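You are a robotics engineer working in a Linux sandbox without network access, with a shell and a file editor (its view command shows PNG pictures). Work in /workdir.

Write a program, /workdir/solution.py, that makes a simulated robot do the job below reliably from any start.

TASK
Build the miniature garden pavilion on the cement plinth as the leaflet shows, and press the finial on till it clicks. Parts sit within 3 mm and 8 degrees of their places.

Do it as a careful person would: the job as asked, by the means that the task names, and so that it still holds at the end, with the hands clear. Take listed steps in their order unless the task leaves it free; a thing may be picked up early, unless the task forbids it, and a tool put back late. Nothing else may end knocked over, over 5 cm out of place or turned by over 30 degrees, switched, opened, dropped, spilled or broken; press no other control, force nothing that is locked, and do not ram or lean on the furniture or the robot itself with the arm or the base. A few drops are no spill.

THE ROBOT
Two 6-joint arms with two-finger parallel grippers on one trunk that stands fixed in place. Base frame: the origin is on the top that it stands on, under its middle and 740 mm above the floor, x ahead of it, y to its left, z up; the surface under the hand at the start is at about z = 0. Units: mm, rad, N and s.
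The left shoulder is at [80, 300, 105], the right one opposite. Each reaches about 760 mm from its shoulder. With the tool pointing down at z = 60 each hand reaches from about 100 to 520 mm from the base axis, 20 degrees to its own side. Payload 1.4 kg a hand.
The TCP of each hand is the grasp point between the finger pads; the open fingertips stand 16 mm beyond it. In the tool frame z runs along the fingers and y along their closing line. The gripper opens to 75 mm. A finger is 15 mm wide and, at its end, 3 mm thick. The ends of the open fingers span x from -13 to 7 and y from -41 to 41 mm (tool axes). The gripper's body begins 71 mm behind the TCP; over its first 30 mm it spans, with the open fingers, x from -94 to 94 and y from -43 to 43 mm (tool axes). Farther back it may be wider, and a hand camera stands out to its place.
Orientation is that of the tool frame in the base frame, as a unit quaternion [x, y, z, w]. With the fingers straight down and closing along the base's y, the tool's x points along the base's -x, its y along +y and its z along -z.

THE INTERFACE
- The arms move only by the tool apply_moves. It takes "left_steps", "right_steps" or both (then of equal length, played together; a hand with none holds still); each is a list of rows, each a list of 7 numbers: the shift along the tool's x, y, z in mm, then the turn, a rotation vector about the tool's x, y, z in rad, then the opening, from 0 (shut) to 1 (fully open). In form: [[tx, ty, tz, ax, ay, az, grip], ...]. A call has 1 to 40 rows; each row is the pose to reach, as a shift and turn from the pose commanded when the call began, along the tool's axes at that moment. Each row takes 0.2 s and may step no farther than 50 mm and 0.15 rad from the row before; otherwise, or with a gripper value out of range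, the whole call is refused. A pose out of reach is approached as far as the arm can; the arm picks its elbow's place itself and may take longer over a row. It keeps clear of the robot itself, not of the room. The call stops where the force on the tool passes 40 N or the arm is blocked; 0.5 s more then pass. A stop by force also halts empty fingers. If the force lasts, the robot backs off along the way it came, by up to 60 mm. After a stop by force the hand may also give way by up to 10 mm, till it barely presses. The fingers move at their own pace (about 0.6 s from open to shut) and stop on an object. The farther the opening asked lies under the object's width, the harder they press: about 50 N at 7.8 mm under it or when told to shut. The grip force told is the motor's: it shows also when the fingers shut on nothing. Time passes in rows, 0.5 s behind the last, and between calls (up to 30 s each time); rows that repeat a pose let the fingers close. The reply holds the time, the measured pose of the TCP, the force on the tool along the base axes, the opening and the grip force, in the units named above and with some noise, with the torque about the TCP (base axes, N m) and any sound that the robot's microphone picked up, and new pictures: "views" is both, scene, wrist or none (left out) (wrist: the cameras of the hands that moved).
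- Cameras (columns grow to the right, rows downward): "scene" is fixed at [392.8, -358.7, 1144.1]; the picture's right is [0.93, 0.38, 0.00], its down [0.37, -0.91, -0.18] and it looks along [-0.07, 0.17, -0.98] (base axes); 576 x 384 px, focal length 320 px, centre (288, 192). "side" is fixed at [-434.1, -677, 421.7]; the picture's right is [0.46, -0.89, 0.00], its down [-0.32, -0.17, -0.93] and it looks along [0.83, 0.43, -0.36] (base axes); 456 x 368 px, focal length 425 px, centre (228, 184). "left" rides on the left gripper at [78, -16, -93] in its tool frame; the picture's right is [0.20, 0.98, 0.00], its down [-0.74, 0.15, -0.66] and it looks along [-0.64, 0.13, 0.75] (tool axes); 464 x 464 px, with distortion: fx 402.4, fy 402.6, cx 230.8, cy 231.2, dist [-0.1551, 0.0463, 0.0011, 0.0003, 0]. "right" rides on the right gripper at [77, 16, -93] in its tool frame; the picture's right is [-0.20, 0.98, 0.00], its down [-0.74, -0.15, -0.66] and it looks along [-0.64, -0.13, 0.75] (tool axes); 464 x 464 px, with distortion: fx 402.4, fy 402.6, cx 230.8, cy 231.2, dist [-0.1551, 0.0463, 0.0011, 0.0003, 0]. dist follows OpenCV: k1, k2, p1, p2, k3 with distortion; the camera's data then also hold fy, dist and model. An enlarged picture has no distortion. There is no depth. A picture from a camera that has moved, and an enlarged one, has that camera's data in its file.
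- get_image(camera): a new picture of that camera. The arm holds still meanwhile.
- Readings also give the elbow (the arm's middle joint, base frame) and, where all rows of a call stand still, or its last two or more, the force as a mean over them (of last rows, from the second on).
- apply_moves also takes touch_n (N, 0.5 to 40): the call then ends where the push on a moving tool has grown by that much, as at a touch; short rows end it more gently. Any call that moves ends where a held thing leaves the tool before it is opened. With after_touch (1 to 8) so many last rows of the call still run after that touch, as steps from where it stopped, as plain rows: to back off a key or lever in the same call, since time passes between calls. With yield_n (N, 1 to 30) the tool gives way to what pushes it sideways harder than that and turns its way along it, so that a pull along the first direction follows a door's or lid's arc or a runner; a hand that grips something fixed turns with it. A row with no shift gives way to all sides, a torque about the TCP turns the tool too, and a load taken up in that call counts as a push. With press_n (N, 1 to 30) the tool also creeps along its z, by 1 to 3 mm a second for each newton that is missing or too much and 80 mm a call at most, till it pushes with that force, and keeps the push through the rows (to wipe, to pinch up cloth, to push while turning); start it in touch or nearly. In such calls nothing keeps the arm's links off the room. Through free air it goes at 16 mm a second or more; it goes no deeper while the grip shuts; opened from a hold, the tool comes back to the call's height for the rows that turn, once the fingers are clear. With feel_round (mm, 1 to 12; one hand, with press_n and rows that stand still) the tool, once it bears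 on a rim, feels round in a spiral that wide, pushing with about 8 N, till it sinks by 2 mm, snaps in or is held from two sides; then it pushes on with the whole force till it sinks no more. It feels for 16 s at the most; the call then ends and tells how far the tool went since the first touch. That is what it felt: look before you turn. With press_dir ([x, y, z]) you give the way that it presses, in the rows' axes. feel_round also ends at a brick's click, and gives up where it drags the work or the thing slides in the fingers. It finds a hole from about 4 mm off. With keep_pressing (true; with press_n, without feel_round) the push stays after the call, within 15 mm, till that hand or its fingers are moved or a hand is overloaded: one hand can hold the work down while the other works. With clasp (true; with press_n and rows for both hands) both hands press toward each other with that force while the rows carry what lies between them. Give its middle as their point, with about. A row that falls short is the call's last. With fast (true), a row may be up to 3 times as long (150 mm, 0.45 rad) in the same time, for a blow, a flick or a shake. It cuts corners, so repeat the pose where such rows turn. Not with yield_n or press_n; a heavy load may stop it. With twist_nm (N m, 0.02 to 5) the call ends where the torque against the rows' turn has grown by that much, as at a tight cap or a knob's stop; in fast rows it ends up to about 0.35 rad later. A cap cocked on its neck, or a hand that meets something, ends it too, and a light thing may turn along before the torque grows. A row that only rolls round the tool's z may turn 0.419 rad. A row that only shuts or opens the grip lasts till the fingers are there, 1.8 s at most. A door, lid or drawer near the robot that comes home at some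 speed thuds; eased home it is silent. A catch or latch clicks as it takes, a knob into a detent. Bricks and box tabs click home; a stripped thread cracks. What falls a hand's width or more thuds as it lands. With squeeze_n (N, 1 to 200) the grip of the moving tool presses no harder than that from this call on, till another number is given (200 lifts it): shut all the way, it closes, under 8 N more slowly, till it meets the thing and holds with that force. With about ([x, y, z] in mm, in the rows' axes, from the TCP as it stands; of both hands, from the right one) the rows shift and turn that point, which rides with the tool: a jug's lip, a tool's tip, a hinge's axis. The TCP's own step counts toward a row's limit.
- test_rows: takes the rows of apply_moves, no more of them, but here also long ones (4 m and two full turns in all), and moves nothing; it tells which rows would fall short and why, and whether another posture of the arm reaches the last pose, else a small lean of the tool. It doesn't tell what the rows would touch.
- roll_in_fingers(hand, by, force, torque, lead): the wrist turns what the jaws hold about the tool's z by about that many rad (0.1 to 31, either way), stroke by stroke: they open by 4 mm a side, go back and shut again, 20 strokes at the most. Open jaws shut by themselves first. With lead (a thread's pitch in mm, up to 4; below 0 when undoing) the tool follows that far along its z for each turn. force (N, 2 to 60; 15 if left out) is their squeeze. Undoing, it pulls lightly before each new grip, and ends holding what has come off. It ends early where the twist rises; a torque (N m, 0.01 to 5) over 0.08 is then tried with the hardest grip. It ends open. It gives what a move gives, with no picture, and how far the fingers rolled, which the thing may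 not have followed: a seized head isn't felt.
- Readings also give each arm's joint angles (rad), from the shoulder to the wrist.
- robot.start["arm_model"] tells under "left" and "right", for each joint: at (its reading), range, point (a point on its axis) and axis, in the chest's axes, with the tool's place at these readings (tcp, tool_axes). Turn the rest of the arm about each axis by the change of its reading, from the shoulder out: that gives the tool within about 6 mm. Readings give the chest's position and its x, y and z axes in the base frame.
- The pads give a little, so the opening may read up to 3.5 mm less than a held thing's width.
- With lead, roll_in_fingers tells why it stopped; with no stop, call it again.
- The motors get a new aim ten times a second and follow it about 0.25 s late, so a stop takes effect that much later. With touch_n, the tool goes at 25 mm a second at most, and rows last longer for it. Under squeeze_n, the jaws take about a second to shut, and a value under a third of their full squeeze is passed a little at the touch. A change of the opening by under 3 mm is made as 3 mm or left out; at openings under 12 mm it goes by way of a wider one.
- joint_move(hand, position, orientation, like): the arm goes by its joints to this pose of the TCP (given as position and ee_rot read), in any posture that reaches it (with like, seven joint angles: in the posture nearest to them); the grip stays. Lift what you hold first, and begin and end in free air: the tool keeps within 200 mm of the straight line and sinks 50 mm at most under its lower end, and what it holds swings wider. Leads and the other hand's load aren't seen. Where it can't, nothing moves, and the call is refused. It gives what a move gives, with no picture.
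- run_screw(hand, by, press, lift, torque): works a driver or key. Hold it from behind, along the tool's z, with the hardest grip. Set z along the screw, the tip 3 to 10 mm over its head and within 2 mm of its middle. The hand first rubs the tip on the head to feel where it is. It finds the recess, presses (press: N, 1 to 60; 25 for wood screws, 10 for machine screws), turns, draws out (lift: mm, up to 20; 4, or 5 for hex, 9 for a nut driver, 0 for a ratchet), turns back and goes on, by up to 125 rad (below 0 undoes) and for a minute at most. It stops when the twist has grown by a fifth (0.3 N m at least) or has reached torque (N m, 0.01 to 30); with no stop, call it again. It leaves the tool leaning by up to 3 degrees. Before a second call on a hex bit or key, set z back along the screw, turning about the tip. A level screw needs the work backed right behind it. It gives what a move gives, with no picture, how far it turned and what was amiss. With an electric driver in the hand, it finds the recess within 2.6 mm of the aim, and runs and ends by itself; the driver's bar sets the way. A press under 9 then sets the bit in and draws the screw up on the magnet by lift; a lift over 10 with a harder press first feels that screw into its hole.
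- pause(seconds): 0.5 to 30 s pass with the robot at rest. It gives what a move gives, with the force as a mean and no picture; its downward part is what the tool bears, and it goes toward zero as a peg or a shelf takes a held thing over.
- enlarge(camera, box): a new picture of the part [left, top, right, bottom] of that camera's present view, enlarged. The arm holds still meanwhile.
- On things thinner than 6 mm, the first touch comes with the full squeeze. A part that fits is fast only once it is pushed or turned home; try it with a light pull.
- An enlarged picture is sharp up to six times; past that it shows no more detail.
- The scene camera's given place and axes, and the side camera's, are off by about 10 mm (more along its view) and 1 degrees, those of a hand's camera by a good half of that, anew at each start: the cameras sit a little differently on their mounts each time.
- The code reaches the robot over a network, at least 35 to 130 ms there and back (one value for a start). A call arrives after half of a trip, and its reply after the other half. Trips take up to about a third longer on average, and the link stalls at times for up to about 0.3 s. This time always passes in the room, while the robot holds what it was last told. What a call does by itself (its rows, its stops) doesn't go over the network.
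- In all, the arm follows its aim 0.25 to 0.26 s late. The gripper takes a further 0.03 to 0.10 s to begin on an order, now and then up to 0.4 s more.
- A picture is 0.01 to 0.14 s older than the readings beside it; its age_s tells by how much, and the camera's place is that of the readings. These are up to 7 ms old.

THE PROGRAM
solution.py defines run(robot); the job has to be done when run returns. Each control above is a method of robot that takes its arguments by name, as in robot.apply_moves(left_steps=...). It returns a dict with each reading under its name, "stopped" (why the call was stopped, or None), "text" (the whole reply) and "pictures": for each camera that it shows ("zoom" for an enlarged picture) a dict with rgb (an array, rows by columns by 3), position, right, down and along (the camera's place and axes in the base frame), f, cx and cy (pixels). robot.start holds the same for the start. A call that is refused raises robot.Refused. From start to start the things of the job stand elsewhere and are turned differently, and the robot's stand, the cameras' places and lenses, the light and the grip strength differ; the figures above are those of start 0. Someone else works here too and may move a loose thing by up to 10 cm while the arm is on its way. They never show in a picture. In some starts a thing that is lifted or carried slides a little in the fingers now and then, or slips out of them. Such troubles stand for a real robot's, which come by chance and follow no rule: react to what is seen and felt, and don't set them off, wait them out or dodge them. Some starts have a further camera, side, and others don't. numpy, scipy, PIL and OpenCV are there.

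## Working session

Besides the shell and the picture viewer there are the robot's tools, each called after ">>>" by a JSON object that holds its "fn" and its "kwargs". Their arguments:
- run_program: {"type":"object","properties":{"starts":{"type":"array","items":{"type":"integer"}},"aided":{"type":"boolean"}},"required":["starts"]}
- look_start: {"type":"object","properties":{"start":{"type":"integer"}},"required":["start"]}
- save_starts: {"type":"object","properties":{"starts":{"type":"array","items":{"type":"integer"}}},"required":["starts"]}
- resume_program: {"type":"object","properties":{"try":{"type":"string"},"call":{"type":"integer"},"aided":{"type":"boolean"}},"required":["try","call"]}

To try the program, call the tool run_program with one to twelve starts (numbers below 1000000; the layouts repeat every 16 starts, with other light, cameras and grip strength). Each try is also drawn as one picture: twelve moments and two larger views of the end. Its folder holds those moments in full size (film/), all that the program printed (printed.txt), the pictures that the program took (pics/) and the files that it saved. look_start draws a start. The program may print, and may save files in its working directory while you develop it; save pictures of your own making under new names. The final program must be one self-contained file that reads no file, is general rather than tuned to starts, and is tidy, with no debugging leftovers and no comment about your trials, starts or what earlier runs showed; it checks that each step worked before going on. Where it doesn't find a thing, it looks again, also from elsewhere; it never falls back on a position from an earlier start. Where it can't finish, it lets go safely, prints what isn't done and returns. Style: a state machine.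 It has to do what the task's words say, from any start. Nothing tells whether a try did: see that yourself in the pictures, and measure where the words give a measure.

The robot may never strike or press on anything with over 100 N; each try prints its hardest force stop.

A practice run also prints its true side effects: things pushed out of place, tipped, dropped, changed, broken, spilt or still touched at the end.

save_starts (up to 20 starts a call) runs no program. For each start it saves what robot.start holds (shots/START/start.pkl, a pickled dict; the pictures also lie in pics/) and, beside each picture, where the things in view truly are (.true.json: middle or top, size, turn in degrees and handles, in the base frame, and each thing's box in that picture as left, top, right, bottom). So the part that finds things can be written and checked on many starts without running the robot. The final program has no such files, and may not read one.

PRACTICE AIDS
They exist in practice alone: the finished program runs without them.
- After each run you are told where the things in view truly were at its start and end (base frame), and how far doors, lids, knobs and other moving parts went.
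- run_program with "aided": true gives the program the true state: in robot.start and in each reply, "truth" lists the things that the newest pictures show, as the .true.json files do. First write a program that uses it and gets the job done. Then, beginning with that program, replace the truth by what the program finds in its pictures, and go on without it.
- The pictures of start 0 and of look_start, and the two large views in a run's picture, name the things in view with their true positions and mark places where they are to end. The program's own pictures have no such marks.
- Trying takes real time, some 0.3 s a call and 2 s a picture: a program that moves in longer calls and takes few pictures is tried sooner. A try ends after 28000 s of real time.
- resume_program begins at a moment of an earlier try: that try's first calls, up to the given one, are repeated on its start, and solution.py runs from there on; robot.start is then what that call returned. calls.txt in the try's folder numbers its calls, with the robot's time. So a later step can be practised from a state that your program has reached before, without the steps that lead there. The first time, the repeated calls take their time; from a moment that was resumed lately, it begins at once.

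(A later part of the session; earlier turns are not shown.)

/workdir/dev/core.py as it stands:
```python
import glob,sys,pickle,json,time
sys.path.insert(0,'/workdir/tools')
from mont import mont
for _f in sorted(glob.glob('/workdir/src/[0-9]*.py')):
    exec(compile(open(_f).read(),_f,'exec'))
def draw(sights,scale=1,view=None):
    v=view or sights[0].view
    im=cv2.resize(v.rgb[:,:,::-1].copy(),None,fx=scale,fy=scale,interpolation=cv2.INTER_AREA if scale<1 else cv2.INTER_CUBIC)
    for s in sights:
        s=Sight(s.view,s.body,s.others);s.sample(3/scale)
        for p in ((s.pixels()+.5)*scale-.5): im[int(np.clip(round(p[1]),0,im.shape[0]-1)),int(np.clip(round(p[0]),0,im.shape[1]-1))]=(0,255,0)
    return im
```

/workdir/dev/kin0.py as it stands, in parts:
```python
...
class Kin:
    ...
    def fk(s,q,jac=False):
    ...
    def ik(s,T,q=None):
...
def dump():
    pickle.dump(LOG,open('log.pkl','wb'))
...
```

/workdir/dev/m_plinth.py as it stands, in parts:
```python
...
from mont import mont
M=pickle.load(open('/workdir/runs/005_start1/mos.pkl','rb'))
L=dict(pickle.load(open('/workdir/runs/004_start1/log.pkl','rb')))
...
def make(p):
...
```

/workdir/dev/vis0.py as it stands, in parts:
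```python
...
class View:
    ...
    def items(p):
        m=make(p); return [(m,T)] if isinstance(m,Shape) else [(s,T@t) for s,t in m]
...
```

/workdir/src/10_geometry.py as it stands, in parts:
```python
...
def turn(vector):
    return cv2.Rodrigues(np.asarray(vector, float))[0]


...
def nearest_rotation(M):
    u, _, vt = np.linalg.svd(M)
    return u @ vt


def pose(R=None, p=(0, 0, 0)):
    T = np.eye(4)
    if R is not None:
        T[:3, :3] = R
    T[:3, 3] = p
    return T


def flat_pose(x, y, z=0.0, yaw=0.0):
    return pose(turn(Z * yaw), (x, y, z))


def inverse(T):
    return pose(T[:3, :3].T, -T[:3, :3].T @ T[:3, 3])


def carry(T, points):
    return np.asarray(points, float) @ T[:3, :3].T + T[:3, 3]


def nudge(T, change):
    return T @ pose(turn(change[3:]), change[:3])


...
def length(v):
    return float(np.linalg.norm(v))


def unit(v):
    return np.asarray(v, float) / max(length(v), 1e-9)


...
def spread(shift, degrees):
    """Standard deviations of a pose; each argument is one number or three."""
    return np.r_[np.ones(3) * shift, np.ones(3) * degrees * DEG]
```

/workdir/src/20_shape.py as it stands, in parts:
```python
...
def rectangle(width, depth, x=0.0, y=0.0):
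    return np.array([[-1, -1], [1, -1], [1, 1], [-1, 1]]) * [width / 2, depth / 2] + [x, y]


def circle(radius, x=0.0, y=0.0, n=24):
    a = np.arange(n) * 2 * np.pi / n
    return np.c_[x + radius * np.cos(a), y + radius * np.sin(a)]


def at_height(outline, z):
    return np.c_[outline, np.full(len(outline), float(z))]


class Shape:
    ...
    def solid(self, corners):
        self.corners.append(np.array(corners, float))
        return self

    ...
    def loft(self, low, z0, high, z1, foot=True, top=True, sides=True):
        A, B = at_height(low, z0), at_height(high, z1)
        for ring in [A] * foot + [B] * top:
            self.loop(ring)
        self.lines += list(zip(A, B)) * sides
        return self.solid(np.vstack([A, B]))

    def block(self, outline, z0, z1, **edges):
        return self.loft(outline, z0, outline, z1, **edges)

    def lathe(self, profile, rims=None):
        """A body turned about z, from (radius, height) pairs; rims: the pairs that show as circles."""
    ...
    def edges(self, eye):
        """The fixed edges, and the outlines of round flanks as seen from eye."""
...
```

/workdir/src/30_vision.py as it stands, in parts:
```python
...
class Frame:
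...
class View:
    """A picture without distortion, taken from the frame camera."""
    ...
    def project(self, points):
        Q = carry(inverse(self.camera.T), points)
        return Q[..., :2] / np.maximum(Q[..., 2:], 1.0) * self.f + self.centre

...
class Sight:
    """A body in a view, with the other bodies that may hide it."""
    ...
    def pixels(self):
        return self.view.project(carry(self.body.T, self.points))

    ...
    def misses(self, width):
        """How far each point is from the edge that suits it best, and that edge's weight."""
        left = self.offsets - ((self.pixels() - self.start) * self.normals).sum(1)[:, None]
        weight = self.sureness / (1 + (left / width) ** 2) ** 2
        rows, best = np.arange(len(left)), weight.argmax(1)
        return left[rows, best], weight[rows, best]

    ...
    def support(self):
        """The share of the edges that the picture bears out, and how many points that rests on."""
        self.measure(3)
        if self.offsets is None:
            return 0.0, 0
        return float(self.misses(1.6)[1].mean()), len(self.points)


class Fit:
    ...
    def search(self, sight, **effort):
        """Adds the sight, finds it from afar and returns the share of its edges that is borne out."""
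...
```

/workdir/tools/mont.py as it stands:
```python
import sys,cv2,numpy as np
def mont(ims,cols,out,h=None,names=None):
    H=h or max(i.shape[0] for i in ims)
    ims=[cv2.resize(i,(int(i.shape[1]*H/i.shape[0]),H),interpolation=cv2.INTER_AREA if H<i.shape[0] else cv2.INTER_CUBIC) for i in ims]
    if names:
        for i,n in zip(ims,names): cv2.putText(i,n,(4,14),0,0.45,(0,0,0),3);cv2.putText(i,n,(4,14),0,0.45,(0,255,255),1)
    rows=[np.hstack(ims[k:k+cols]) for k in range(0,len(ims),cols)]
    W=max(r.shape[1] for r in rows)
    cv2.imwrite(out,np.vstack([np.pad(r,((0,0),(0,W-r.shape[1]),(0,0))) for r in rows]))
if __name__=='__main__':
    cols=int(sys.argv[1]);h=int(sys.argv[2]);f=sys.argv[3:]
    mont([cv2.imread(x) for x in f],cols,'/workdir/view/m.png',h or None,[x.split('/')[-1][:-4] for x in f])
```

```bash
cd /workdir/dev; cat > a_arm3.py <<'E'
from core import *
import kin0
np.set_printoptions(linewidth=200,suppress=True,precision=2)
L=dict(pickle.load(open('/workdir/runs/006_start13/log.pkl','rb')))
JJ=[0,1,3,4,5,6]
for h in('right','left'):
    K=kin0.Kin(L['start'],h)
    keys=[f'{h}{i}' for i in range(30)]
    Q=np.array([np.array(L[k+'_pose'][h+'_joint angles'])[JJ] for k in keys])
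    QA=np.array([K.ik(L[k+'_aim'],q)[0] for k,q in zip(keys,Q)])
    TAU=np.array([K.fk(q,True)[1].T@np.r_[np.array(L[k+'_pose'][h+'_contact_force'])/1000,L[k+'_pose'][h+'_ft_torque']] for k,q in zip(keys,Q)])
    for j in range(6):
        e=(Q-QA)[:,j];p=np.polyfit(e,TAU[:,j],1)
        print(h,j,'kp,off',p,'res',np.std(TAU[:,j]-np.polyval(p,e)).round(3),'tau std',TAU[:,j].std().round(2),'lag deg',np.sort(e/DEG)[::3])
print(L['right0_pose'])
E
python3 a_arm3.py
```

```text
right 0 kp,off [28.76  0.  ] res 0.139 tau std 0.2 lag deg [-0.35 -0.3  -0.19 -0.13 -0.1   0.12  0.19  0.31  0.41  0.43]
right 1 kp,off [-20.79  -0.  ] res 0.21 tau std 0.29 lag deg [-1.01 -0.77 -0.69 -0.56 -0.5  -0.42  0.02  0.25  0.55  0.75]
right 2 kp,off [48.94  0.03] res 0.238 tau std 0.82 lag deg [-1.01 -0.8  -0.75 -0.72 -0.64  0.89  0.94  1.06  1.14  1.24]
right 3 kp,off [-2.62  0.11] res 0.497 tau std 0.5 lag deg [-0.65 -0.59 -0.52 -0.44 -0.4  -0.24  0.06  0.41  0.57  0.67]
right 4 kp,off [-2.64 -0.04] res 0.116 tau std 0.12 lag deg [-0.91 -0.84 -0.63 -0.54 -0.26  0.48  0.58  0.69  0.75  0.91]
right 5 kp,off [6.17 0.  ] res 0.084 tau std 0.1 lag deg [-0.87 -0.49 -0.42 -0.35 -0.25  0.4   0.44  0.53  0.6   0.67]
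left 0 kp,off [-6.11  0.07] res 0.2 tau std 0.2 lag deg [-0.3  -0.23 -0.11 -0.06 -0.02  0.02  0.05  0.15  0.22  0.26]
left 1 kp,off [-24.14   0.05] res 0.345 tau std 0.52 lag deg [-1.28 -1.18 -1.02 -0.94 -0.77 -0.37  0.4   0.86  0.97  1.01]
left 2 kp,off [66.51 -0.03] res 0.348 tau std 1.1 lag deg [-0.93 -0.77 -0.69 -0.66 -0.56  0.5   0.96  1.13  1.21  1.32]
left 3 kp,off [-35.76   0.18] res 0.612 tau std 0.79 lag deg [-1.08 -1.02 -0.9  -0.71 -0.55 -0.38  0.58  0.74  0.86  0.93]
left 4 kp,off [2.3  0.01] res 0.073 tau std 0.08 lag deg [-0.97 -0.84 -0.73 -0.62 -0.02  0.36  0.63  0.67  0.73  0.82]
left 5 kp,off [ 5.84 -0.02] res 0.119 tau std 0.14 lag deg [-0.92 -0.69 -0.65 -0.59 -0.53  0.51  0.62  0.69  0.75  0.8 ]
{'stopped': None, 't': 4.1, 'left_position': [397.6, 293.6, 117.1], 'left_ee_rot': [-0.003, 1.0, -0.006, -0.001], 'left_contact_force': [0.3, -0.2, -0.4], 'left_mean force': [0.24, -0.22, 0.01], 'left_ft_torque': [0.03, 0.01, 0.01], 'left_finger_gap': 75.1, 'left_grip_force': 0.0, 'left_joint angles': [0.01, 0.431, 0.0, 1.332, 1.381, 1.559, 0.016], 'left_elbow': [190.2, 299.1, 345.2], 'right_position': [345.3, -223.2, 160.0], 'right_ee_rot': [0.821, -0.568, 0.035, -0.044], 'right_contact_force': [-0.1, 1.5, 1.4], 'right_mean force': [-0.19, 0.57, 1.16], 'right_ft_torque': [0.05, 0.02, -0.01], 'right_finger_gap': 75.1, 'right_grip_force': 0.0, 'right_joint angles': [0.421, -0.01, 0.0, 1.705, 1.335, 1.585, -1.513], 'right_elbow': [76.0, -293.0, 368.9], 'chest position': [-0.2, -0.1, 104.9], 'chest axes': [[1.0, 0.0, 0.0], [0.0, 1.0, 0.0], [0.0, 0.0, 1.0]], 'pictures': {}}
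```

```bash
cd /workdir/runs/005_start1;  python3 ../../tools/mont.py 3 600 rackB.png rackC.png roofA.png stepA.png sroofA.png finB.png
```

```text
(no output)
```

View /workdir/view/m.png

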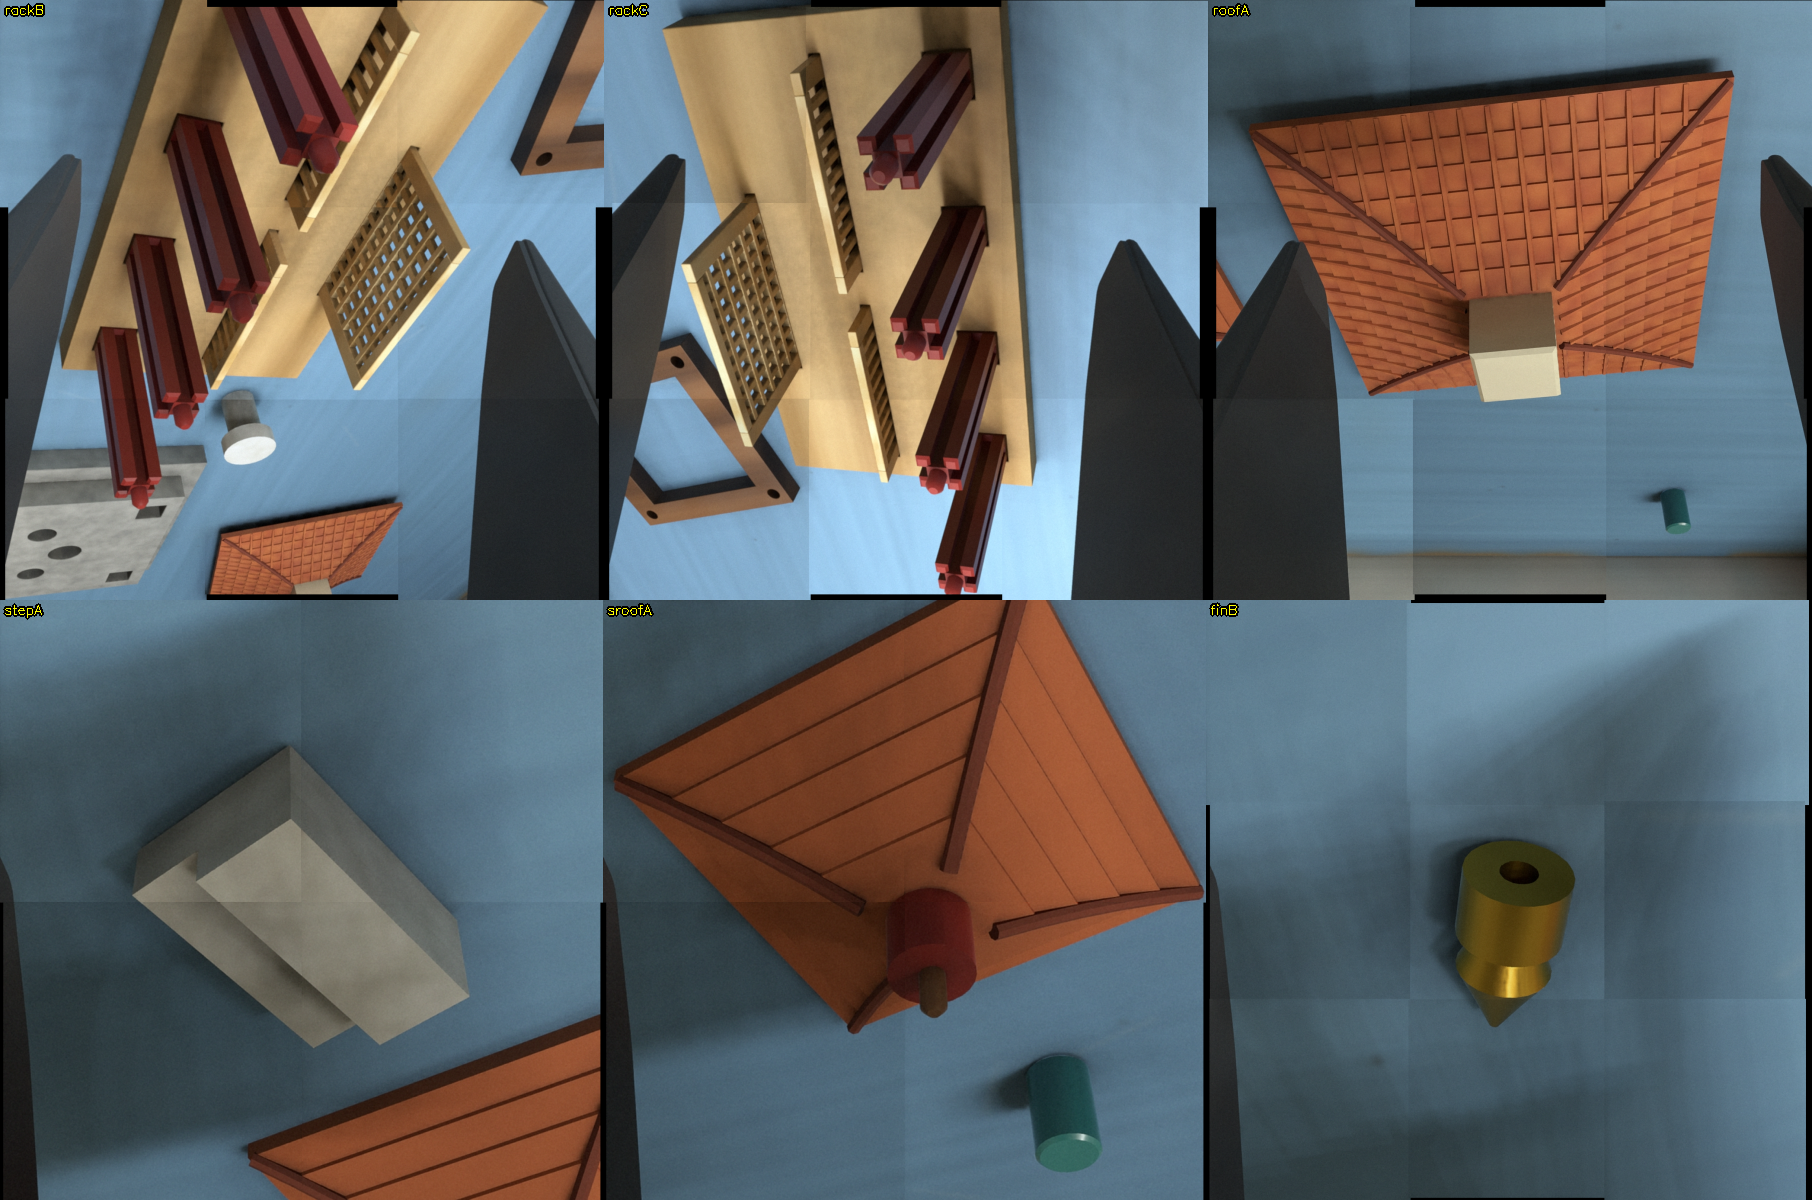

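```bash
cd /workdir/dev; grep -ho '"name": "\(parts holder\|[a-z ]*leaflet[a-z ]*\)"[^}]*' ../shots/1[23]/pics/*.true.json | sort -u | cut -c1-170; cat > meas.py <<'E'
from core import *
from scipy.optimize import least_squares
M=pickle.load(open('/workdir/runs/005_start1/mos.pkl','rb'))
def small(p,k):
    q=dict(p);q['rgb']=cv2.resize(p['rgb'],None,fx=1/k,fy=1/k,interpolation=cv2.INTER_AREA);q['f']=p['f']/k;q['cx']=p['cx']/k;q['cy']=p['cy']/k;return q
def merge(items):
    s=Shape()
    for sh,T in items:
        s.corners+=[carry(T,c) for c in sh.corners];s.lines+=[tuple(carry(T,np.array(l))) for l in sh.lines]
    return s
def measure(pics,make,par,free,T,shrink=3,widths=(4,3,2,1.5),sig=spread(7,2.5),search=True,show=.45,cams=None):
    par=dict(par);V=[]
    def bodies(p):
        m=make(p);return [Frame(T,m)] if isinstance(m,Shape) else [Frame(T@t,s) for s,t in m]
    for i,p in enumerate(pics):
        v=View(small(p,shrink));B=bodies(par)
        if cams: v.camera.T=cams[i]
        b=B[0] if len(B)==1 else Frame(np.eye(4),merge([(x.shape,x.T) for x in B]))
        if search: print('search',round(Fit([Tie(None,v.camera,sig)]).search(Sight(v,b),count=10,draws=200),2),(v.camera.T[:3,3]-v.told[:3,3]).round(1))
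        V.append(View(p,v.camera))
    for w in widths:
        obs=[];B=bodies(par)
        for v in V:
            for k,b in enumerate(B):
                s=Sight(v,b,B);s.measure(int(3*w)+1)
                if s.offsets is None: continue
                miss,wt=s.misses(w);ok=wt>.05
                E=b.shape.edges(carry(inverse(b.T),v.camera.T[:3,3]));d=E[:,1]-E[:,0]
                t=np.clip(((s.points[:,None]-E[:,0])*d).sum(2)/((d*d).sum(1)+1e-9),0,1)
                j=np.linalg.norm(E[:,0]+t[...,None]*d-s.points[:,None],axis=2).argmin(1)
                obs.append((v,k,j[ok],t[np.arange(len(j)),j][ok],(s.pixels()+s.normals*miss[:,None])[ok],s.normals[ok]))
        C0={id(v):v.camera.T for v in V};cache={}
        def res(x):
            key=tuple(x[:len(free)])
            if key not in cache:
                B=bodies({**par,**dict(zip(free,key))});cache[key]=[carry(B[k].T,B[k].shape.edges(carry(inverse(B[k].T),C0[id(v)][:3,3]))) for v,k,*_ in obs]
            for i,v in enumerate(V): v.camera.T=nudge(C0[id(v)],x[len(free)+6*i:][:6]*[1,1,1,.005,.005,.005])
            out=[((v.project(E[j,0]+(E[j,1]-E[j,0])*t[:,None])-uv)*n).sum(1) for E,(v,k,j,t,uv,n) in zip(cache[key],obs)]
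            return np.concatenate(out+[gap(v.told,v.camera.T)/sig*.5 for v in V]+[(x[:len(free)]-[par[k] for k in free])*.3])
        r=least_squares(res,np.r_[[par[k] for k in free],np.zeros(6*len(V))],loss='cauchy',f_scale=w/2,max_nfev=10);res(r.x)
        par.update(zip(free,r.x))
    print('res',np.median(np.abs(r.fun)).round(2),len(r.fun),{k:round(float(par[k]),2) for k in free})
    B=bodies(par)
    return par,V,[draw([Sight(v,b,B) for b in B],show) for v in V]
def crop(im,v,P,r,show):
    c=(v.project(np.array(P,float))*show).astype(int);r=int(r*show)
    return np.pad(im,((r,r),(r,r),(0,0)))[c[1]:c[1]+2*r,c[0]:c[0]+2*r]
E
cat > m2.py <<'E'
from meas import *
ims=[]
def post(p):
    s=Shape();w=p['w'];c=8-w/2
    for x in(-1,1):
        for y in(-1,1):
            s.block(rectangle(w,w,x*c,y*c),0,p['h'],foot=False)
    s.solid(np.vstack([at_height(rectangle(8,8),0),at_height(rectangle(8,8),p['h'])]))
    return s.lathe([(p['r'],p['h']),(p['r'],p['h2']),(p['r2'],100)],rims=[2])
def rack(p):
    s=Shape().block(rectangle(p['W'],p['D']),0,18,foot=False)
    out=[(s,np.eye(4))]+[(post(p),flat_pose(x,p['py'],6)) for x in(-90,-30,30,90)]
    out+=[(Shape().block(rectangle(p['L'],p['t']),0,32,foot=False),flat_pose(x,p['ry'],6)) for x in(-p['rx'],p['rx'])]
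    return out+[(Shape().block(rectangle(p['L'],p['t']),0,70,foot=False),flat_pose(0,p['sy'],6))]
par=dict(w=5,h=90,r=4,h2=97,r2=2,W=240,D=130,py=-45,L=91,t=4,rx=55,ry=5,sy=47)
T=flat_pose(212,208,0,-94*DEG)@flat_pose(0,45)
par,V,I=measure([M[k] for k in('rackB','rackC','postA','postB')],rack,par,list(par),T,widths=(8,6,4,3,2,1.5),show=.6)
mont(I,2,'/workdir/view/m.png',700)
pickle.dump([v.camera.T for v in V],open('rackcams.pkl','wb'))
E
python3 m2.py
```

```text
"name": "leaflet", "centre": [638.0, 151.0, 133.0], "size": [420.0, 193.0, 265.0], "yaw": -86.0, "tilt": 0, "foot_top_z": [0.0, 265.0]
"name": "leaflet", "centre": [638.0, 151.0, 133.0], "size": [420.0, 193.0, 265.0], "yaw": -86.0, "tilt": 0, "foot_top_z": [0.0, 265.0], "box": [-14, 245, 274, 476]
"name": "leaflet", "centre": [638.0, 151.0, 133.0], "size": [420.0, 193.0, 265.0], "yaw": -86.0, "tilt": 0, "foot_top_z": [0.0, 265.0], "box": [0, 121, 108, 347]
"name": "leaflet", "centre": [638.0, 151.0, 133.0], "size": [420.0, 193.0, 265.0], "yaw": -86.0, "tilt": 0, "foot_top_z": [0.0, 265.0], "box": [158, 0, 285, 104]
"name": "parts holder", "centre": [210.0, 50.0, 9.0], "size": [230.0, 130.0, 18.0], "yaw": -80.0, "tilt": 0, "foot_top_z": [0.0, 18.0]
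"name": "parts holder", "centre": [210.0, 50.0, 9.0], "size": [230.0, 130.0, 18.0], "yaw": -80.0, "tilt": 0, "foot_top_z": [0.0, 18.0], "box": [153, 243, 236, 347]
"name": "parts holder", "centre": [210.0, 50.0, 9.0], "size": [230.0, 130.0, 18.0], "yaw": -80.0, "tilt": 0, "foot_top_z": [0.0, 18.0], "box": [166, 152, 240, 200]
"name": "parts holder", "centre": [239.0, 153.0, 9.0], "size": [230.0, 130.0, 18.0], "yaw": -76.0, "tilt": 0, "foot_top_z": [0.0, 18.0]
"name": "parts holder", "centre": [239.0, 153.0, 9.0], "size": [230.0, 130.0, 18.0], "yaw": -76.0, "tilt": 0, "foot_top_z": [0.0, 18.0], "box": [199, 215, 269, 300]
"name": "parts holder", "centre": [239.0, 153.0, 9.0], "size": [230.0, 130.0, 18.0], "yaw": -76.0, "tilt": 0, "foot_top_z": [0.0, 18.0], "box": [324, 182, 406, 257]
search 0.74 [-9.7 -5.7  2.9]
search 0.73 [-4.9  2.4  9.4]
search 0.57 [-7.1 -9.6 -3.6]
search 0.6 [-1.5 -4.5  1.8]Traceback (most recent call last):
  File "/workdir/dev/m2.py", line 17, in <module>
    par,V,I=measure([M[k] for k in('rackB','rackC','postA','postB')],rack,par,list(par),T,widths=(8,6,4,3,2,1.5),show=.6)
            ~~~~~~~^^^^^^^^^^^^^^^^^^^^^^^^^^^^^^^^^^^^^^^^^^^^^^^^^^^^^^^^^^^^^^^^^^^^^^^^^^^^^^^^^^^^^^^^^^^^^^^^^^^^^^
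  File "/workdir/dev/meas.py", line 40, in measure
    r=least_squares(res,np.r_[[par[k] for k in free],np.zeros(6*len(V))],loss='cauchy',f_scale=w/2,max_nfev=10);res(r.x)
    return func(*args, **kwargs)
    result = trf(vector_fun.fun, vector_fun.jac, x0, f0, J0, lb, ub, ftol, xtol,
                 gtol, max_nfev, x_scale, loss_function, tr_solver,
                 tr_options.copy(), verbose, callback=callback_wrapped)
    return trf_no_bounds(
        fun, jac, x0, f0, J0, ftol, xtol, gtol, max_nfev, x_scale,
        loss_function, tr_solver, tr_options, verbose, callback=callback)
    f_new = fun(x_new)
    self._update_fun()
    ~~~~~~~~~~~~~~~~^^
    self.f = self.fun_wrapped(xp_copy(self.x))
             ~~~~~~~~~~~~~~~~^^^^^^^^^^^^^^^^^
    return np.atleast_1d(self.fun(x))
                         ~~~~~~~~^^^
    return self.f(x, *self.args, **self.kwargs)
           ~~~~~~^^^^^^^^^^^^^^^^^^^^^^^^^^^^^^
  File "/workdir/dev/meas.py", line 38, in res
    out=[((v.project(E[j,0]+(E[j,1]-E[j,0])*t[:,None])-uv)*n).sum(1) for E,(v,k,j,t,uv,n) in zip(cache[key],obs)]
                     ~^^^^^
IndexError: index 66 is out of bounds for axis 0 with size 66
```

```bash
cd /workdir/dev; sed -i 's/cache\[key\]=\[carry(B\[k\].T,B\[k\].shape.edges(carry(inverse(B\[k\].T),C0\[id(v)\]\[:3,3\])))/cache[key]=[np.pad(carry(B[k].T,B[k].shape.edges(carry(inverse(B[k].T),C0[id(v)][:3,3]))),((0,6),(0,0),(0,0)))/' meas.py; sed -i "s/W=240/W=230/; s/,rack,par,list(par),/,rack,par,[k for k in par if k not in('W','D')],/" m2.py; python3 m2.py 2>&1 | tail -5
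```

```text
search 0.77 [-9.7 -5.7  2.9]
search 0.77 [-4.7  2.2  9. ]
search 0.66 [-7.3 -9.6 -3.3]
search 0.63 [-1.5 -4.5  1.8]
res 0.26 10880 {'w': 5.48, 'h': 91.05, 'r': 3.27, 'h2': 98.24, 'r2': 1.69, 'py': -45.06, 'L': 90.31, 't': 3.96, 'rx': 55.08, 'ry': 4.97, 'sy': 47.1}
```

View /workdir/view/m.png

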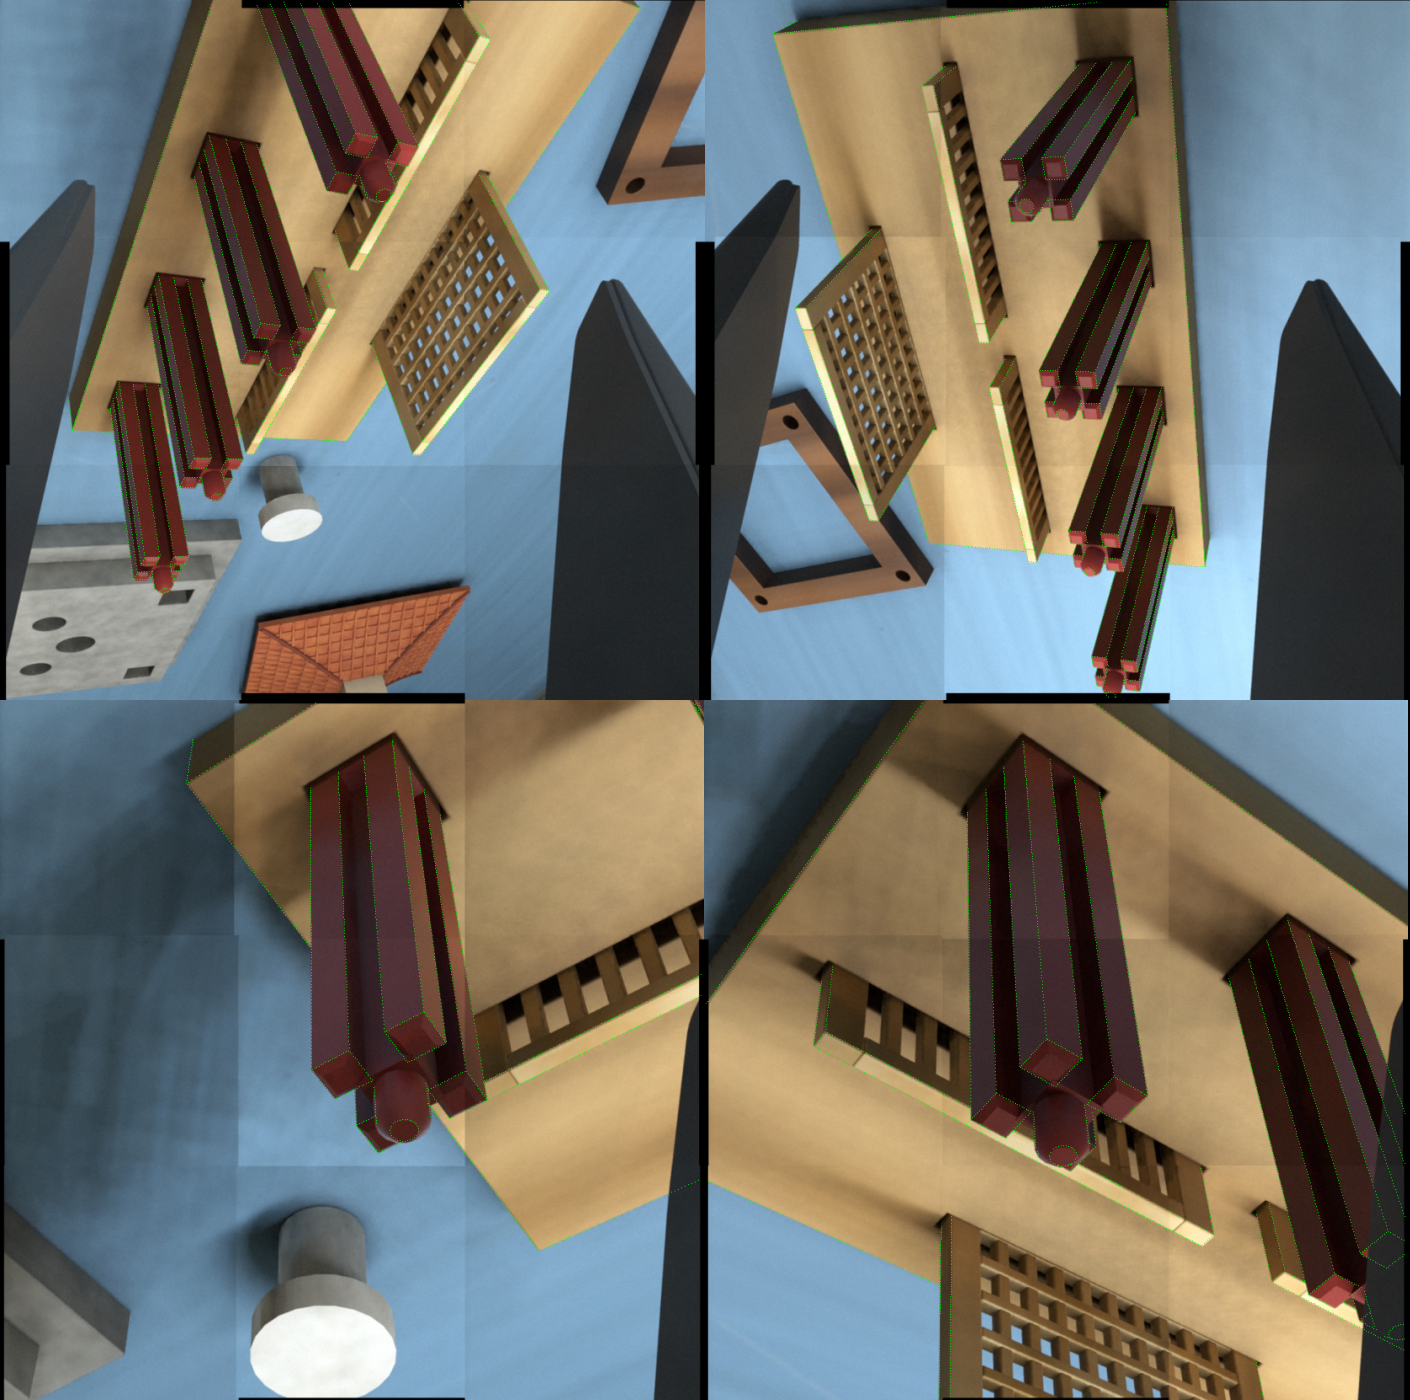

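```bash
cd /workdir/dev; cat > m3.py <<'E'
from meas import *
ims=[]
def frame(p):
    s=Shape();w=(118-p['in'])/2;c=59-w/2
    for x,y,a,b in((c,0,w,118),(-c,0,w,118),(0,c,118,w),(0,-c,118,w)): s.block(rectangle(a,b,x,y),0,p['h'],foot=False,top=False,sides=False)
    s.rim(rectangle(118,118),p['h']).rim(rectangle(p['in'],p['in']),p['h']).rim(rectangle(118,118),0).rim(rectangle(p['in'],p['in']),0)
    for x,y in rectangle(2,2): s.rim(circle(p['r'],x*p['a'],y*p['a']),p['h'])
    return s
par=dict(h=12,r=3.8,a=50);par['in']=82
par,V,I=measure([M['frameA'],M['frameB']],frame,par,list(par),flat_pose(416,309,0,-165*DEG),widths=(6,4,3,2,1.5));ims.append(I[0])
def step(p):
    return Shape().block(rectangle(46,p['d']),0,p['h1']).block(rectangle(46,p['d2'],0,p['d']/2-p['d2']/2),p['h1'],p['h'])
for yaw in(19,):
    par=dict(d=32,d2=16,h1=12,h=20)
    par,V,I=measure([M['stepA'],M['stepB']],step,par,list(par),flat_pose(353,-373,0,yaw*DEG),widths=(8,6,4,3,2,1.5),show=.67);ims.append(I[0])
def table(p): return Shape().lathe([(p['r'],0),(p['r'],p['h']),(p['R'],p['h']),(p['R'],37)])
par=dict(r=10,h=27,R=15.5)
cams=pickle.load(open('rackcams.pkl','rb'))
par,V,I=measure([M['tableA'],M['postA'],M['rackB']],table,par,list(par),flat_pose(296,41),widths=(8,6,4,3,2,1.5),show=.67);ims.append(I[0])
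def stool(p): return Shape().lathe([(p['r'],0),(p['r'],p['h']),(p['r2'],25)],rims=[0,1,2])
par=dict(r=8,h=24,r2=7)
par,V,I=measure([M['stoolA'],M['sroofA']],stool,par,list(par),flat_pose(539,-352),widths=(4,3,2,1.5),show=.67)
def roof(p):
    s=Shape().block(rectangle(156,156),0,p['e']).loft(rectangle(150,150),p['e'],rectangle(20,20),34,False,False,False)
    return s.block(rectangle(p['b'],p['b']),p['z'],p['z1'],foot=True).loft(rectangle(p['b'],p['b']),p['z1'],rectangle(p['c'],p['c']),p['H'],foot=False)
par=dict(e=3,b=24,z=42,z1=62,c=20,H=64)
par,V,I=measure([M['roofA']],roof,par,['e','b','z','z1','c'],flat_pose(427,-197,0,11*DEG),widths=(8,6,4,3,2,1.5));ims.append(I[0])
def sroof(p):
    s=Shape().block(rectangle(86,86),0,p['e']).loft(rectangle(80,80),p['e'],rectangle(10,10),20,False,False,False)
    return s.lathe([(p['R'],p['z']),(p['R'],p['z1']),(p['r'],p['z1']),(p['r'],p['z2']),(p['r2'],p['H'])],rims=[0,1,2,4])
par=dict(e=3,R=8,z=26,z1=41,r=2.3,z2=47,r2=1,H=49)
par,V,I=measure([M['sroofA'],M['sroofB'],M['stepA']],sroof,par,list(par),flat_pose(451,-358,0,10*DEG),widths=(8,6,4,3,2,1.5),show=.67);ims.append(I[1])
def fin(p):
    s=Shape().lathe([(7.5,0),(7.5,p['z1']),(p['r2'],p['z2']),(p['r3'],p['z3']),(p['r4'],p['H'])])
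    return s.rim(circle(p['b']),0)
par=dict(z1=11,r2=4.5,z2=13.5,r3=6.2,z3=16.5,r4=.6,H=27,b=2.5)
T=pose(turn(Z*-25*DEG)@turn(Y*97*DEG),[267,-324,7])@flat_pose(0,0,-13.5)
for a in (0,90,180,270):
    v=View(small(M['finA'],3));T=pose(turn(Z*(a-25)*DEG)@turn(Y*95*DEG),[267,-324,7])@flat_pose(0,0,-13.5);b=Frame(T,fin(par))
    print(a,Fit([Tie(None,v.camera,spread(7,2.5)),Tie(None,b,spread(1,[10,10,.1]))]).search(Sight(v,b)),b.T[:3,2].round(2))
    if a==0 or (sc:=Sight(v,b).support()[0])>best[0]: best=(Sight(v,b).support()[0],b.T)
par,V,I=measure([M['finA'],M['finB']],fin,par,list(par),best[1],widths=(8,6,4,3,2,1.5),show=1);ims.append(crop(I[0],V[0],[267,-324,7],300,1))
mont(ims,3,'/workdir/view/m.png',560)
E
python3 m3.py 2>&1 | tail -32
```

```text
search 0.66 [ 1.9 -3.   1.4]
search 0.6 [0.1 8.9 6.2]
res 0.19 3167 {'h': 11.64, 'r': 3.98, 'a': 50.05, 'in': 84.22}
search 0.57 [-10.3   2.2   6.9]
search 0.56 [10.5  8.2  0.5]
res 0.14 944 {'d': 32.05, 'd2': 16.39, 'h1': 11.37, 'h': 18.85}
search 0.76 [ 6.2  9.1 -2.2]
search 0.82 [ 3.3 -3.3  2.8]
search 0.8 [ 1.1 -0.2  2.4]
res 0.27 840 {'r': 10.04, 'h': 27.9, 'R': 15.58}
search 0.79 [ 3.6 -0.6  1. ]
search 0.76 [ 1.5 -0.5  1.2]
res 0.29 379 {'r': 7.81, 'h': 23.88, 'r2': 6.92}
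search 0.64 [  9.2  -3.4 -10.4]
res 0.07 944 {'e': 3.73, 'b': 27.0, 'z': 44.27, 'z1': 56.06, 'c': 23.93}
search 0.73 [  5.  -10.7  -2.7]
search 0.6 [ 1.6 -5.3  5. ]
search 0.76 [ 4.  -1.4 -6.2]
res 0.14 1612 {'e': 3.63, 'R': 7.87, 'z': 25.75, 'z1': 39.89, 'r': 2.37, 'z2': 47.48, 'r2': 1.12, 'H': 48.93}
0 0.462163361541437 [ 0.85 -0.53 -0.03]
90 0.2215377618049914 [0.44 0.89 0.13]
180 0.34058206471574215 [-0.81  0.59 -0.05]
270 0.2575423239496481 [-0.33 -0.94  0.12]
search 0.45 [ 3.7  8.2 -4.1]
search 0.67 [ -0.6   6.8 -13.2]
res 0.39 740 {'z1': 10.38, 'r2': 4.35, 'z2': 13.09, 'r3': 6.5, 'z3': 16.25, 'r4': 0.7, 'H': 26.95, 'b': 2.63}
```

View /workdir/view/m.png

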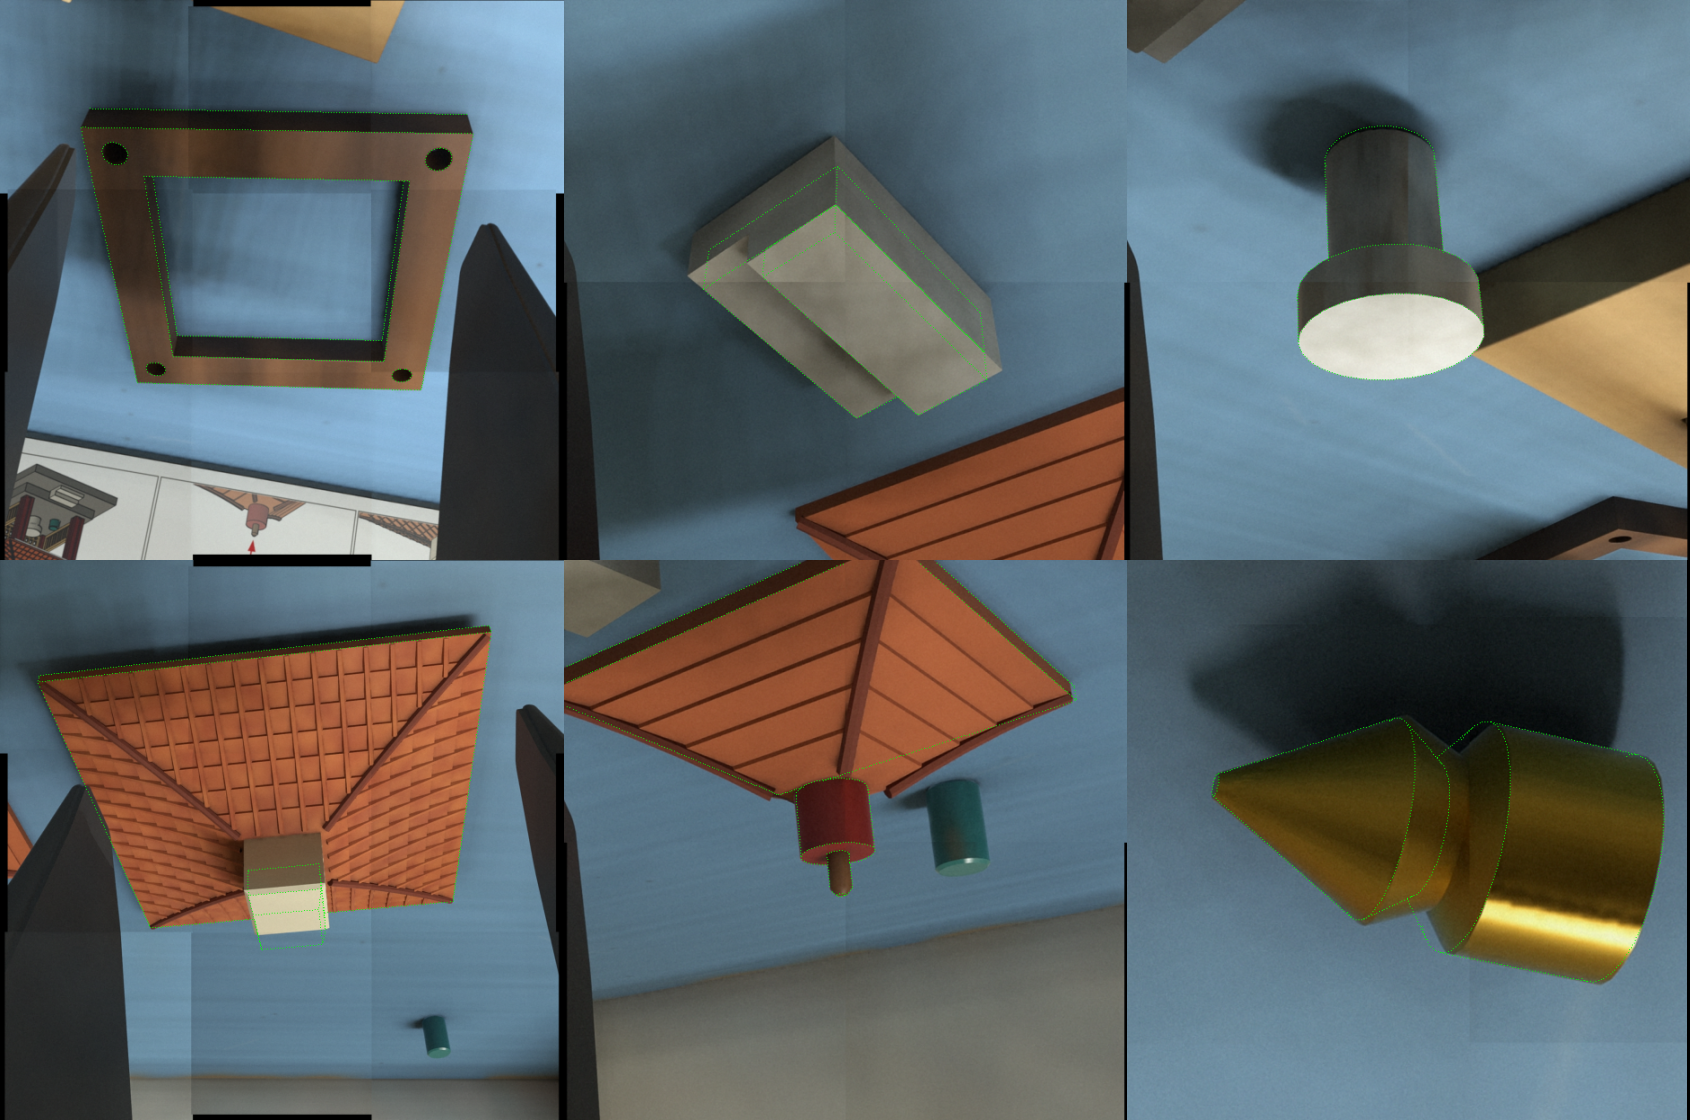

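```bash
cd /workdir
cat > tools/build.sh <<'E'
#!/bin/bash
cd /workdir; cat src/[0-9]*.py "$@" > solution.py; python3 -m py_compile solution.py
E
chmod +x tools/build.sh
cat > src/40_arm.py <<'E'

# ----------------------------------------------------------------------------
# The arm: kinematics, calibration, and moves that allow for the joints' friction.
# ----------------------------------------------------------------------------

JOINTS = [0, 1, 3, 4, 5, 6]
FULL_GAP = 75.0
DOWNWARD = np.diag([-1.0, 1.0, -1.0])


def tool_axes(heading, tilt):
    """Fingers down with the camera behind, then tilted forward, then turned to this heading."""
    return turn(Z * heading) @ turn(-Y * tilt) @ DOWNWARD


class Chain:
    """The arm's joints as the motors read them."""

    def __init__(self, start, side):
        model, chest = start["arm_model"][side], np.array(start["chest position"])
        self.rest, self.limits = np.array(model["at"])[JOINTS], np.array(model["range"])[JOINTS]
        self.points = np.array(model["point"])[JOINTS] + chest
        self.axes = np.array([unit(a) for a in np.array(model["axis"])[JOINTS]])
        self.tool = pose(nearest_rotation(np.array(model["tool_axes"]).T), np.array(model["tcp"]) + chest)

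    def links(self, q):
        """How each link has moved from where it is at rest."""
        T, moved = np.eye(4), []
        for axis, point, angle in zip(self.axes, self.points, q - self.rest):
            R = turn(axis * angle)
            T = T @ pose(R, point - R @ point)
            moved.append(T)
        return np.array(moved)

    def forward(self, q):
        return self.links(q)[5] @ self.tool

    def jacobian(self, q):
        links = self.links(q)
        T = links[5] @ self.tool
        axes = np.einsum("kij,kj->ki", links[:, :3, :3], self.axes)
        points = np.einsum("kij,kj->ki", links[:, :3, :3], self.points) + links[:, :3, 3]
        return T, np.vstack([np.cross(axes, T[:3, 3] - points).T, axes.T])

    def solve(self, T, q=None):
        """The joint angles for a pose, limits aside, or None."""
        if q is None:
            away = (T[:3, 3] - 200 * T[:3, 2] - self.points[0])[:2]
            q = np.r_[np.arctan2(away[1], away[0]) * self.axes[0, 2], self.rest[1:]]
        q, scale = np.array(q, float), np.array([1, 1, 1, 200, 200, 200.0])
        for _ in range(30):
            now, J = self.jacobian(q)
            error = np.r_[T[:3, 3] - now[:3, 3], cv2.Rodrigues(T[:3, :3] @ now[:3, :3].T)[0].ravel()] * scale
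            if length(error) < 0.02:
                return q
            J = J * scale[:, None]
            step = np.linalg.solve(J.T @ J + 20 * np.eye(6), J.T @ error)
            q += step * min(1, 0.5 / np.abs(step).max())
        return None

    def room(self, q):
        """How far the joint that is nearest to an end of its range is from it."""
        return float(np.minimum(q - self.limits[:, 0], self.limits[:, 1] - q).min())

E
cat > dev/p1.py <<'E'

import pickle
LOG=[]
class A:
    def __init__(s,robot,side):
        s.r,s.side=robot,side;s.ch=Chain(robot.start,side);s.note(robot.start);s.aim=None;s.grip=1.0
        s.band=np.array([.4,1.0,1.1,.7,.8,.7])*DEG
    def note(s,r):
        s.last=r;s.q=np.array(r[s.side+'_joint angles'])[JOINTS]
        if r['stopped'] or 'reach' in r['text']: print('!!',r['text'])
    def jump(s,T):
        s.note(s.r.joint_move(hand=s.side,position=T[:3,3].tolist(),orientation=Rotation.from_matrix(T[:3,:3]).as_quat().tolist()))
        s.aim=s.ch.solve(T,s.q)
    def rows(s,aims,**kw):
        T0=s.ch.forward(s.aim)
        s.note(s.r.apply_moves(**{s.side+'_steps':[[*gap(T0,s.ch.forward(a)).tolist(),s.grip] for a in aims]},**kw));s.aim=aims[-1].copy()
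        LOG.append((s.tag,np.array(aims),s.q,{k:v for k,v in s.last.items() if k not in('pictures','text')}))
    def pause(s,t):
        s.note(s.r.pause(seconds=t));LOG.append((s.tag+'_p',s.aim[None],s.q,{k:v for k,v in s.last.items() if k not in('pictures','text')}))
    def shot(s,tag,box=(0,0,464,464),cam=None):
        p=s.r.enlarge(camera=cam or s.side,box=list(box))['pictures']['zoom'];LOG.append((tag,p,s.q,{k:v for k,v in s.last.items() if k not in('pictures','text')}));cv2.imwrite(tag+'.png',p['rgb'][:,:,::-1])
def run(robot):
    LOG.append(('start',robot.start))
    R,L=A(robot,'right'),A(robot,'left')
    R.jump(pose(tool_axes(.3,.1),[380,-200,140]))
    # ramps per joint, all joints together: slow back and forth
    base=R.aim.copy();R.tag='ramp'
    for rate,n in((.15,20),(-.15,40),(.15,20)):
        for i in range(n): R.rows([R.aim+rate*DEG*np.array([.6,1,1,1,1,1])]*2)
    # dither to a target
    rng=np.random.default_rng(1)
    for k in range(12):
        R.tag='dither'
        tgt=base+rng.normal(0,2,6)*DEG
        n=12 if k<6 else 24
        R.rows([tgt]+[tgt+R.band*(1.8-1.0*(i//(n//12))/12)*(-1)**(i//(n//12)) for i in range(n)]+[tgt]);R.pause(1)
    # feed-forward
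    for k in range(16):
        tgt=R.q+rng.normal(0,[2,.5][k%2],6)*DEG;R.tag='ff';LOG.append(('target',tgt))
        q0=R.q.copy();sg=np.sign(tgt-q0)
        R.rows([q0+(tgt-q0)*f+sg*R.band for f in(0,.25,.5,.75,1,1)]);R.pause(1)
    # press on the table
    for tilt in(0,30):
        R.grip=0;R.tag=f'press{tilt}'
        T=pose(tool_axes(.1,tilt*DEG),[300,-250 if tilt==0 else -240,60]);R.jump(T);R.rows([R.aim]*4)
        for z in list(range(30,-45,-5))+list(range(-30,41,15)):
            T[2,3]=z;R.rows([R.ch.solve(T,R.aim)]*4)
        T[2,3]=80;R.rows([R.ch.solve(T,R.aim)]*2)
    R.grip=1;R.rows([R.aim]*4)
    for g in(1,.6,.3,0):
        R.grip=g;R.rows([R.aim]*5);R.shot(f'fing{g}');R.shot(f'fingz{g}',(60,70,400,300))
    R.grip=1;R.rows([R.aim]*4)
    # the left gripper seen by the right camera
    L.tag='l';L.jump(pose(tool_axes(0,.35),[380,250,190]))
    R.jump(pose(tool_axes(.5,.5),[300,-230,200]))
    R.jump(pose(tool_axes(1.1,.9),[330,-120,200]))
    for k,hd in enumerate((0,-1.2,1.3)):
        L.jump(pose(tool_axes(hd,0),[350,150,125]));L.pause(1);LOG.append((f'L{k}',L.q));R.pause(.5)
        R.shot(f'grip{k}');R.shot(f'gripz{k}',(140,60,360,280))
        if k==0:
            R.shot('sideL',(0,0,456,368),'side');R.shot('sceneL',(250,100,550,384),'scene')
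    pickle.dump(LOG,open('log.pkl','wb'))
E
tools/build.sh dev/p1.py
```

```text
(no output)
```

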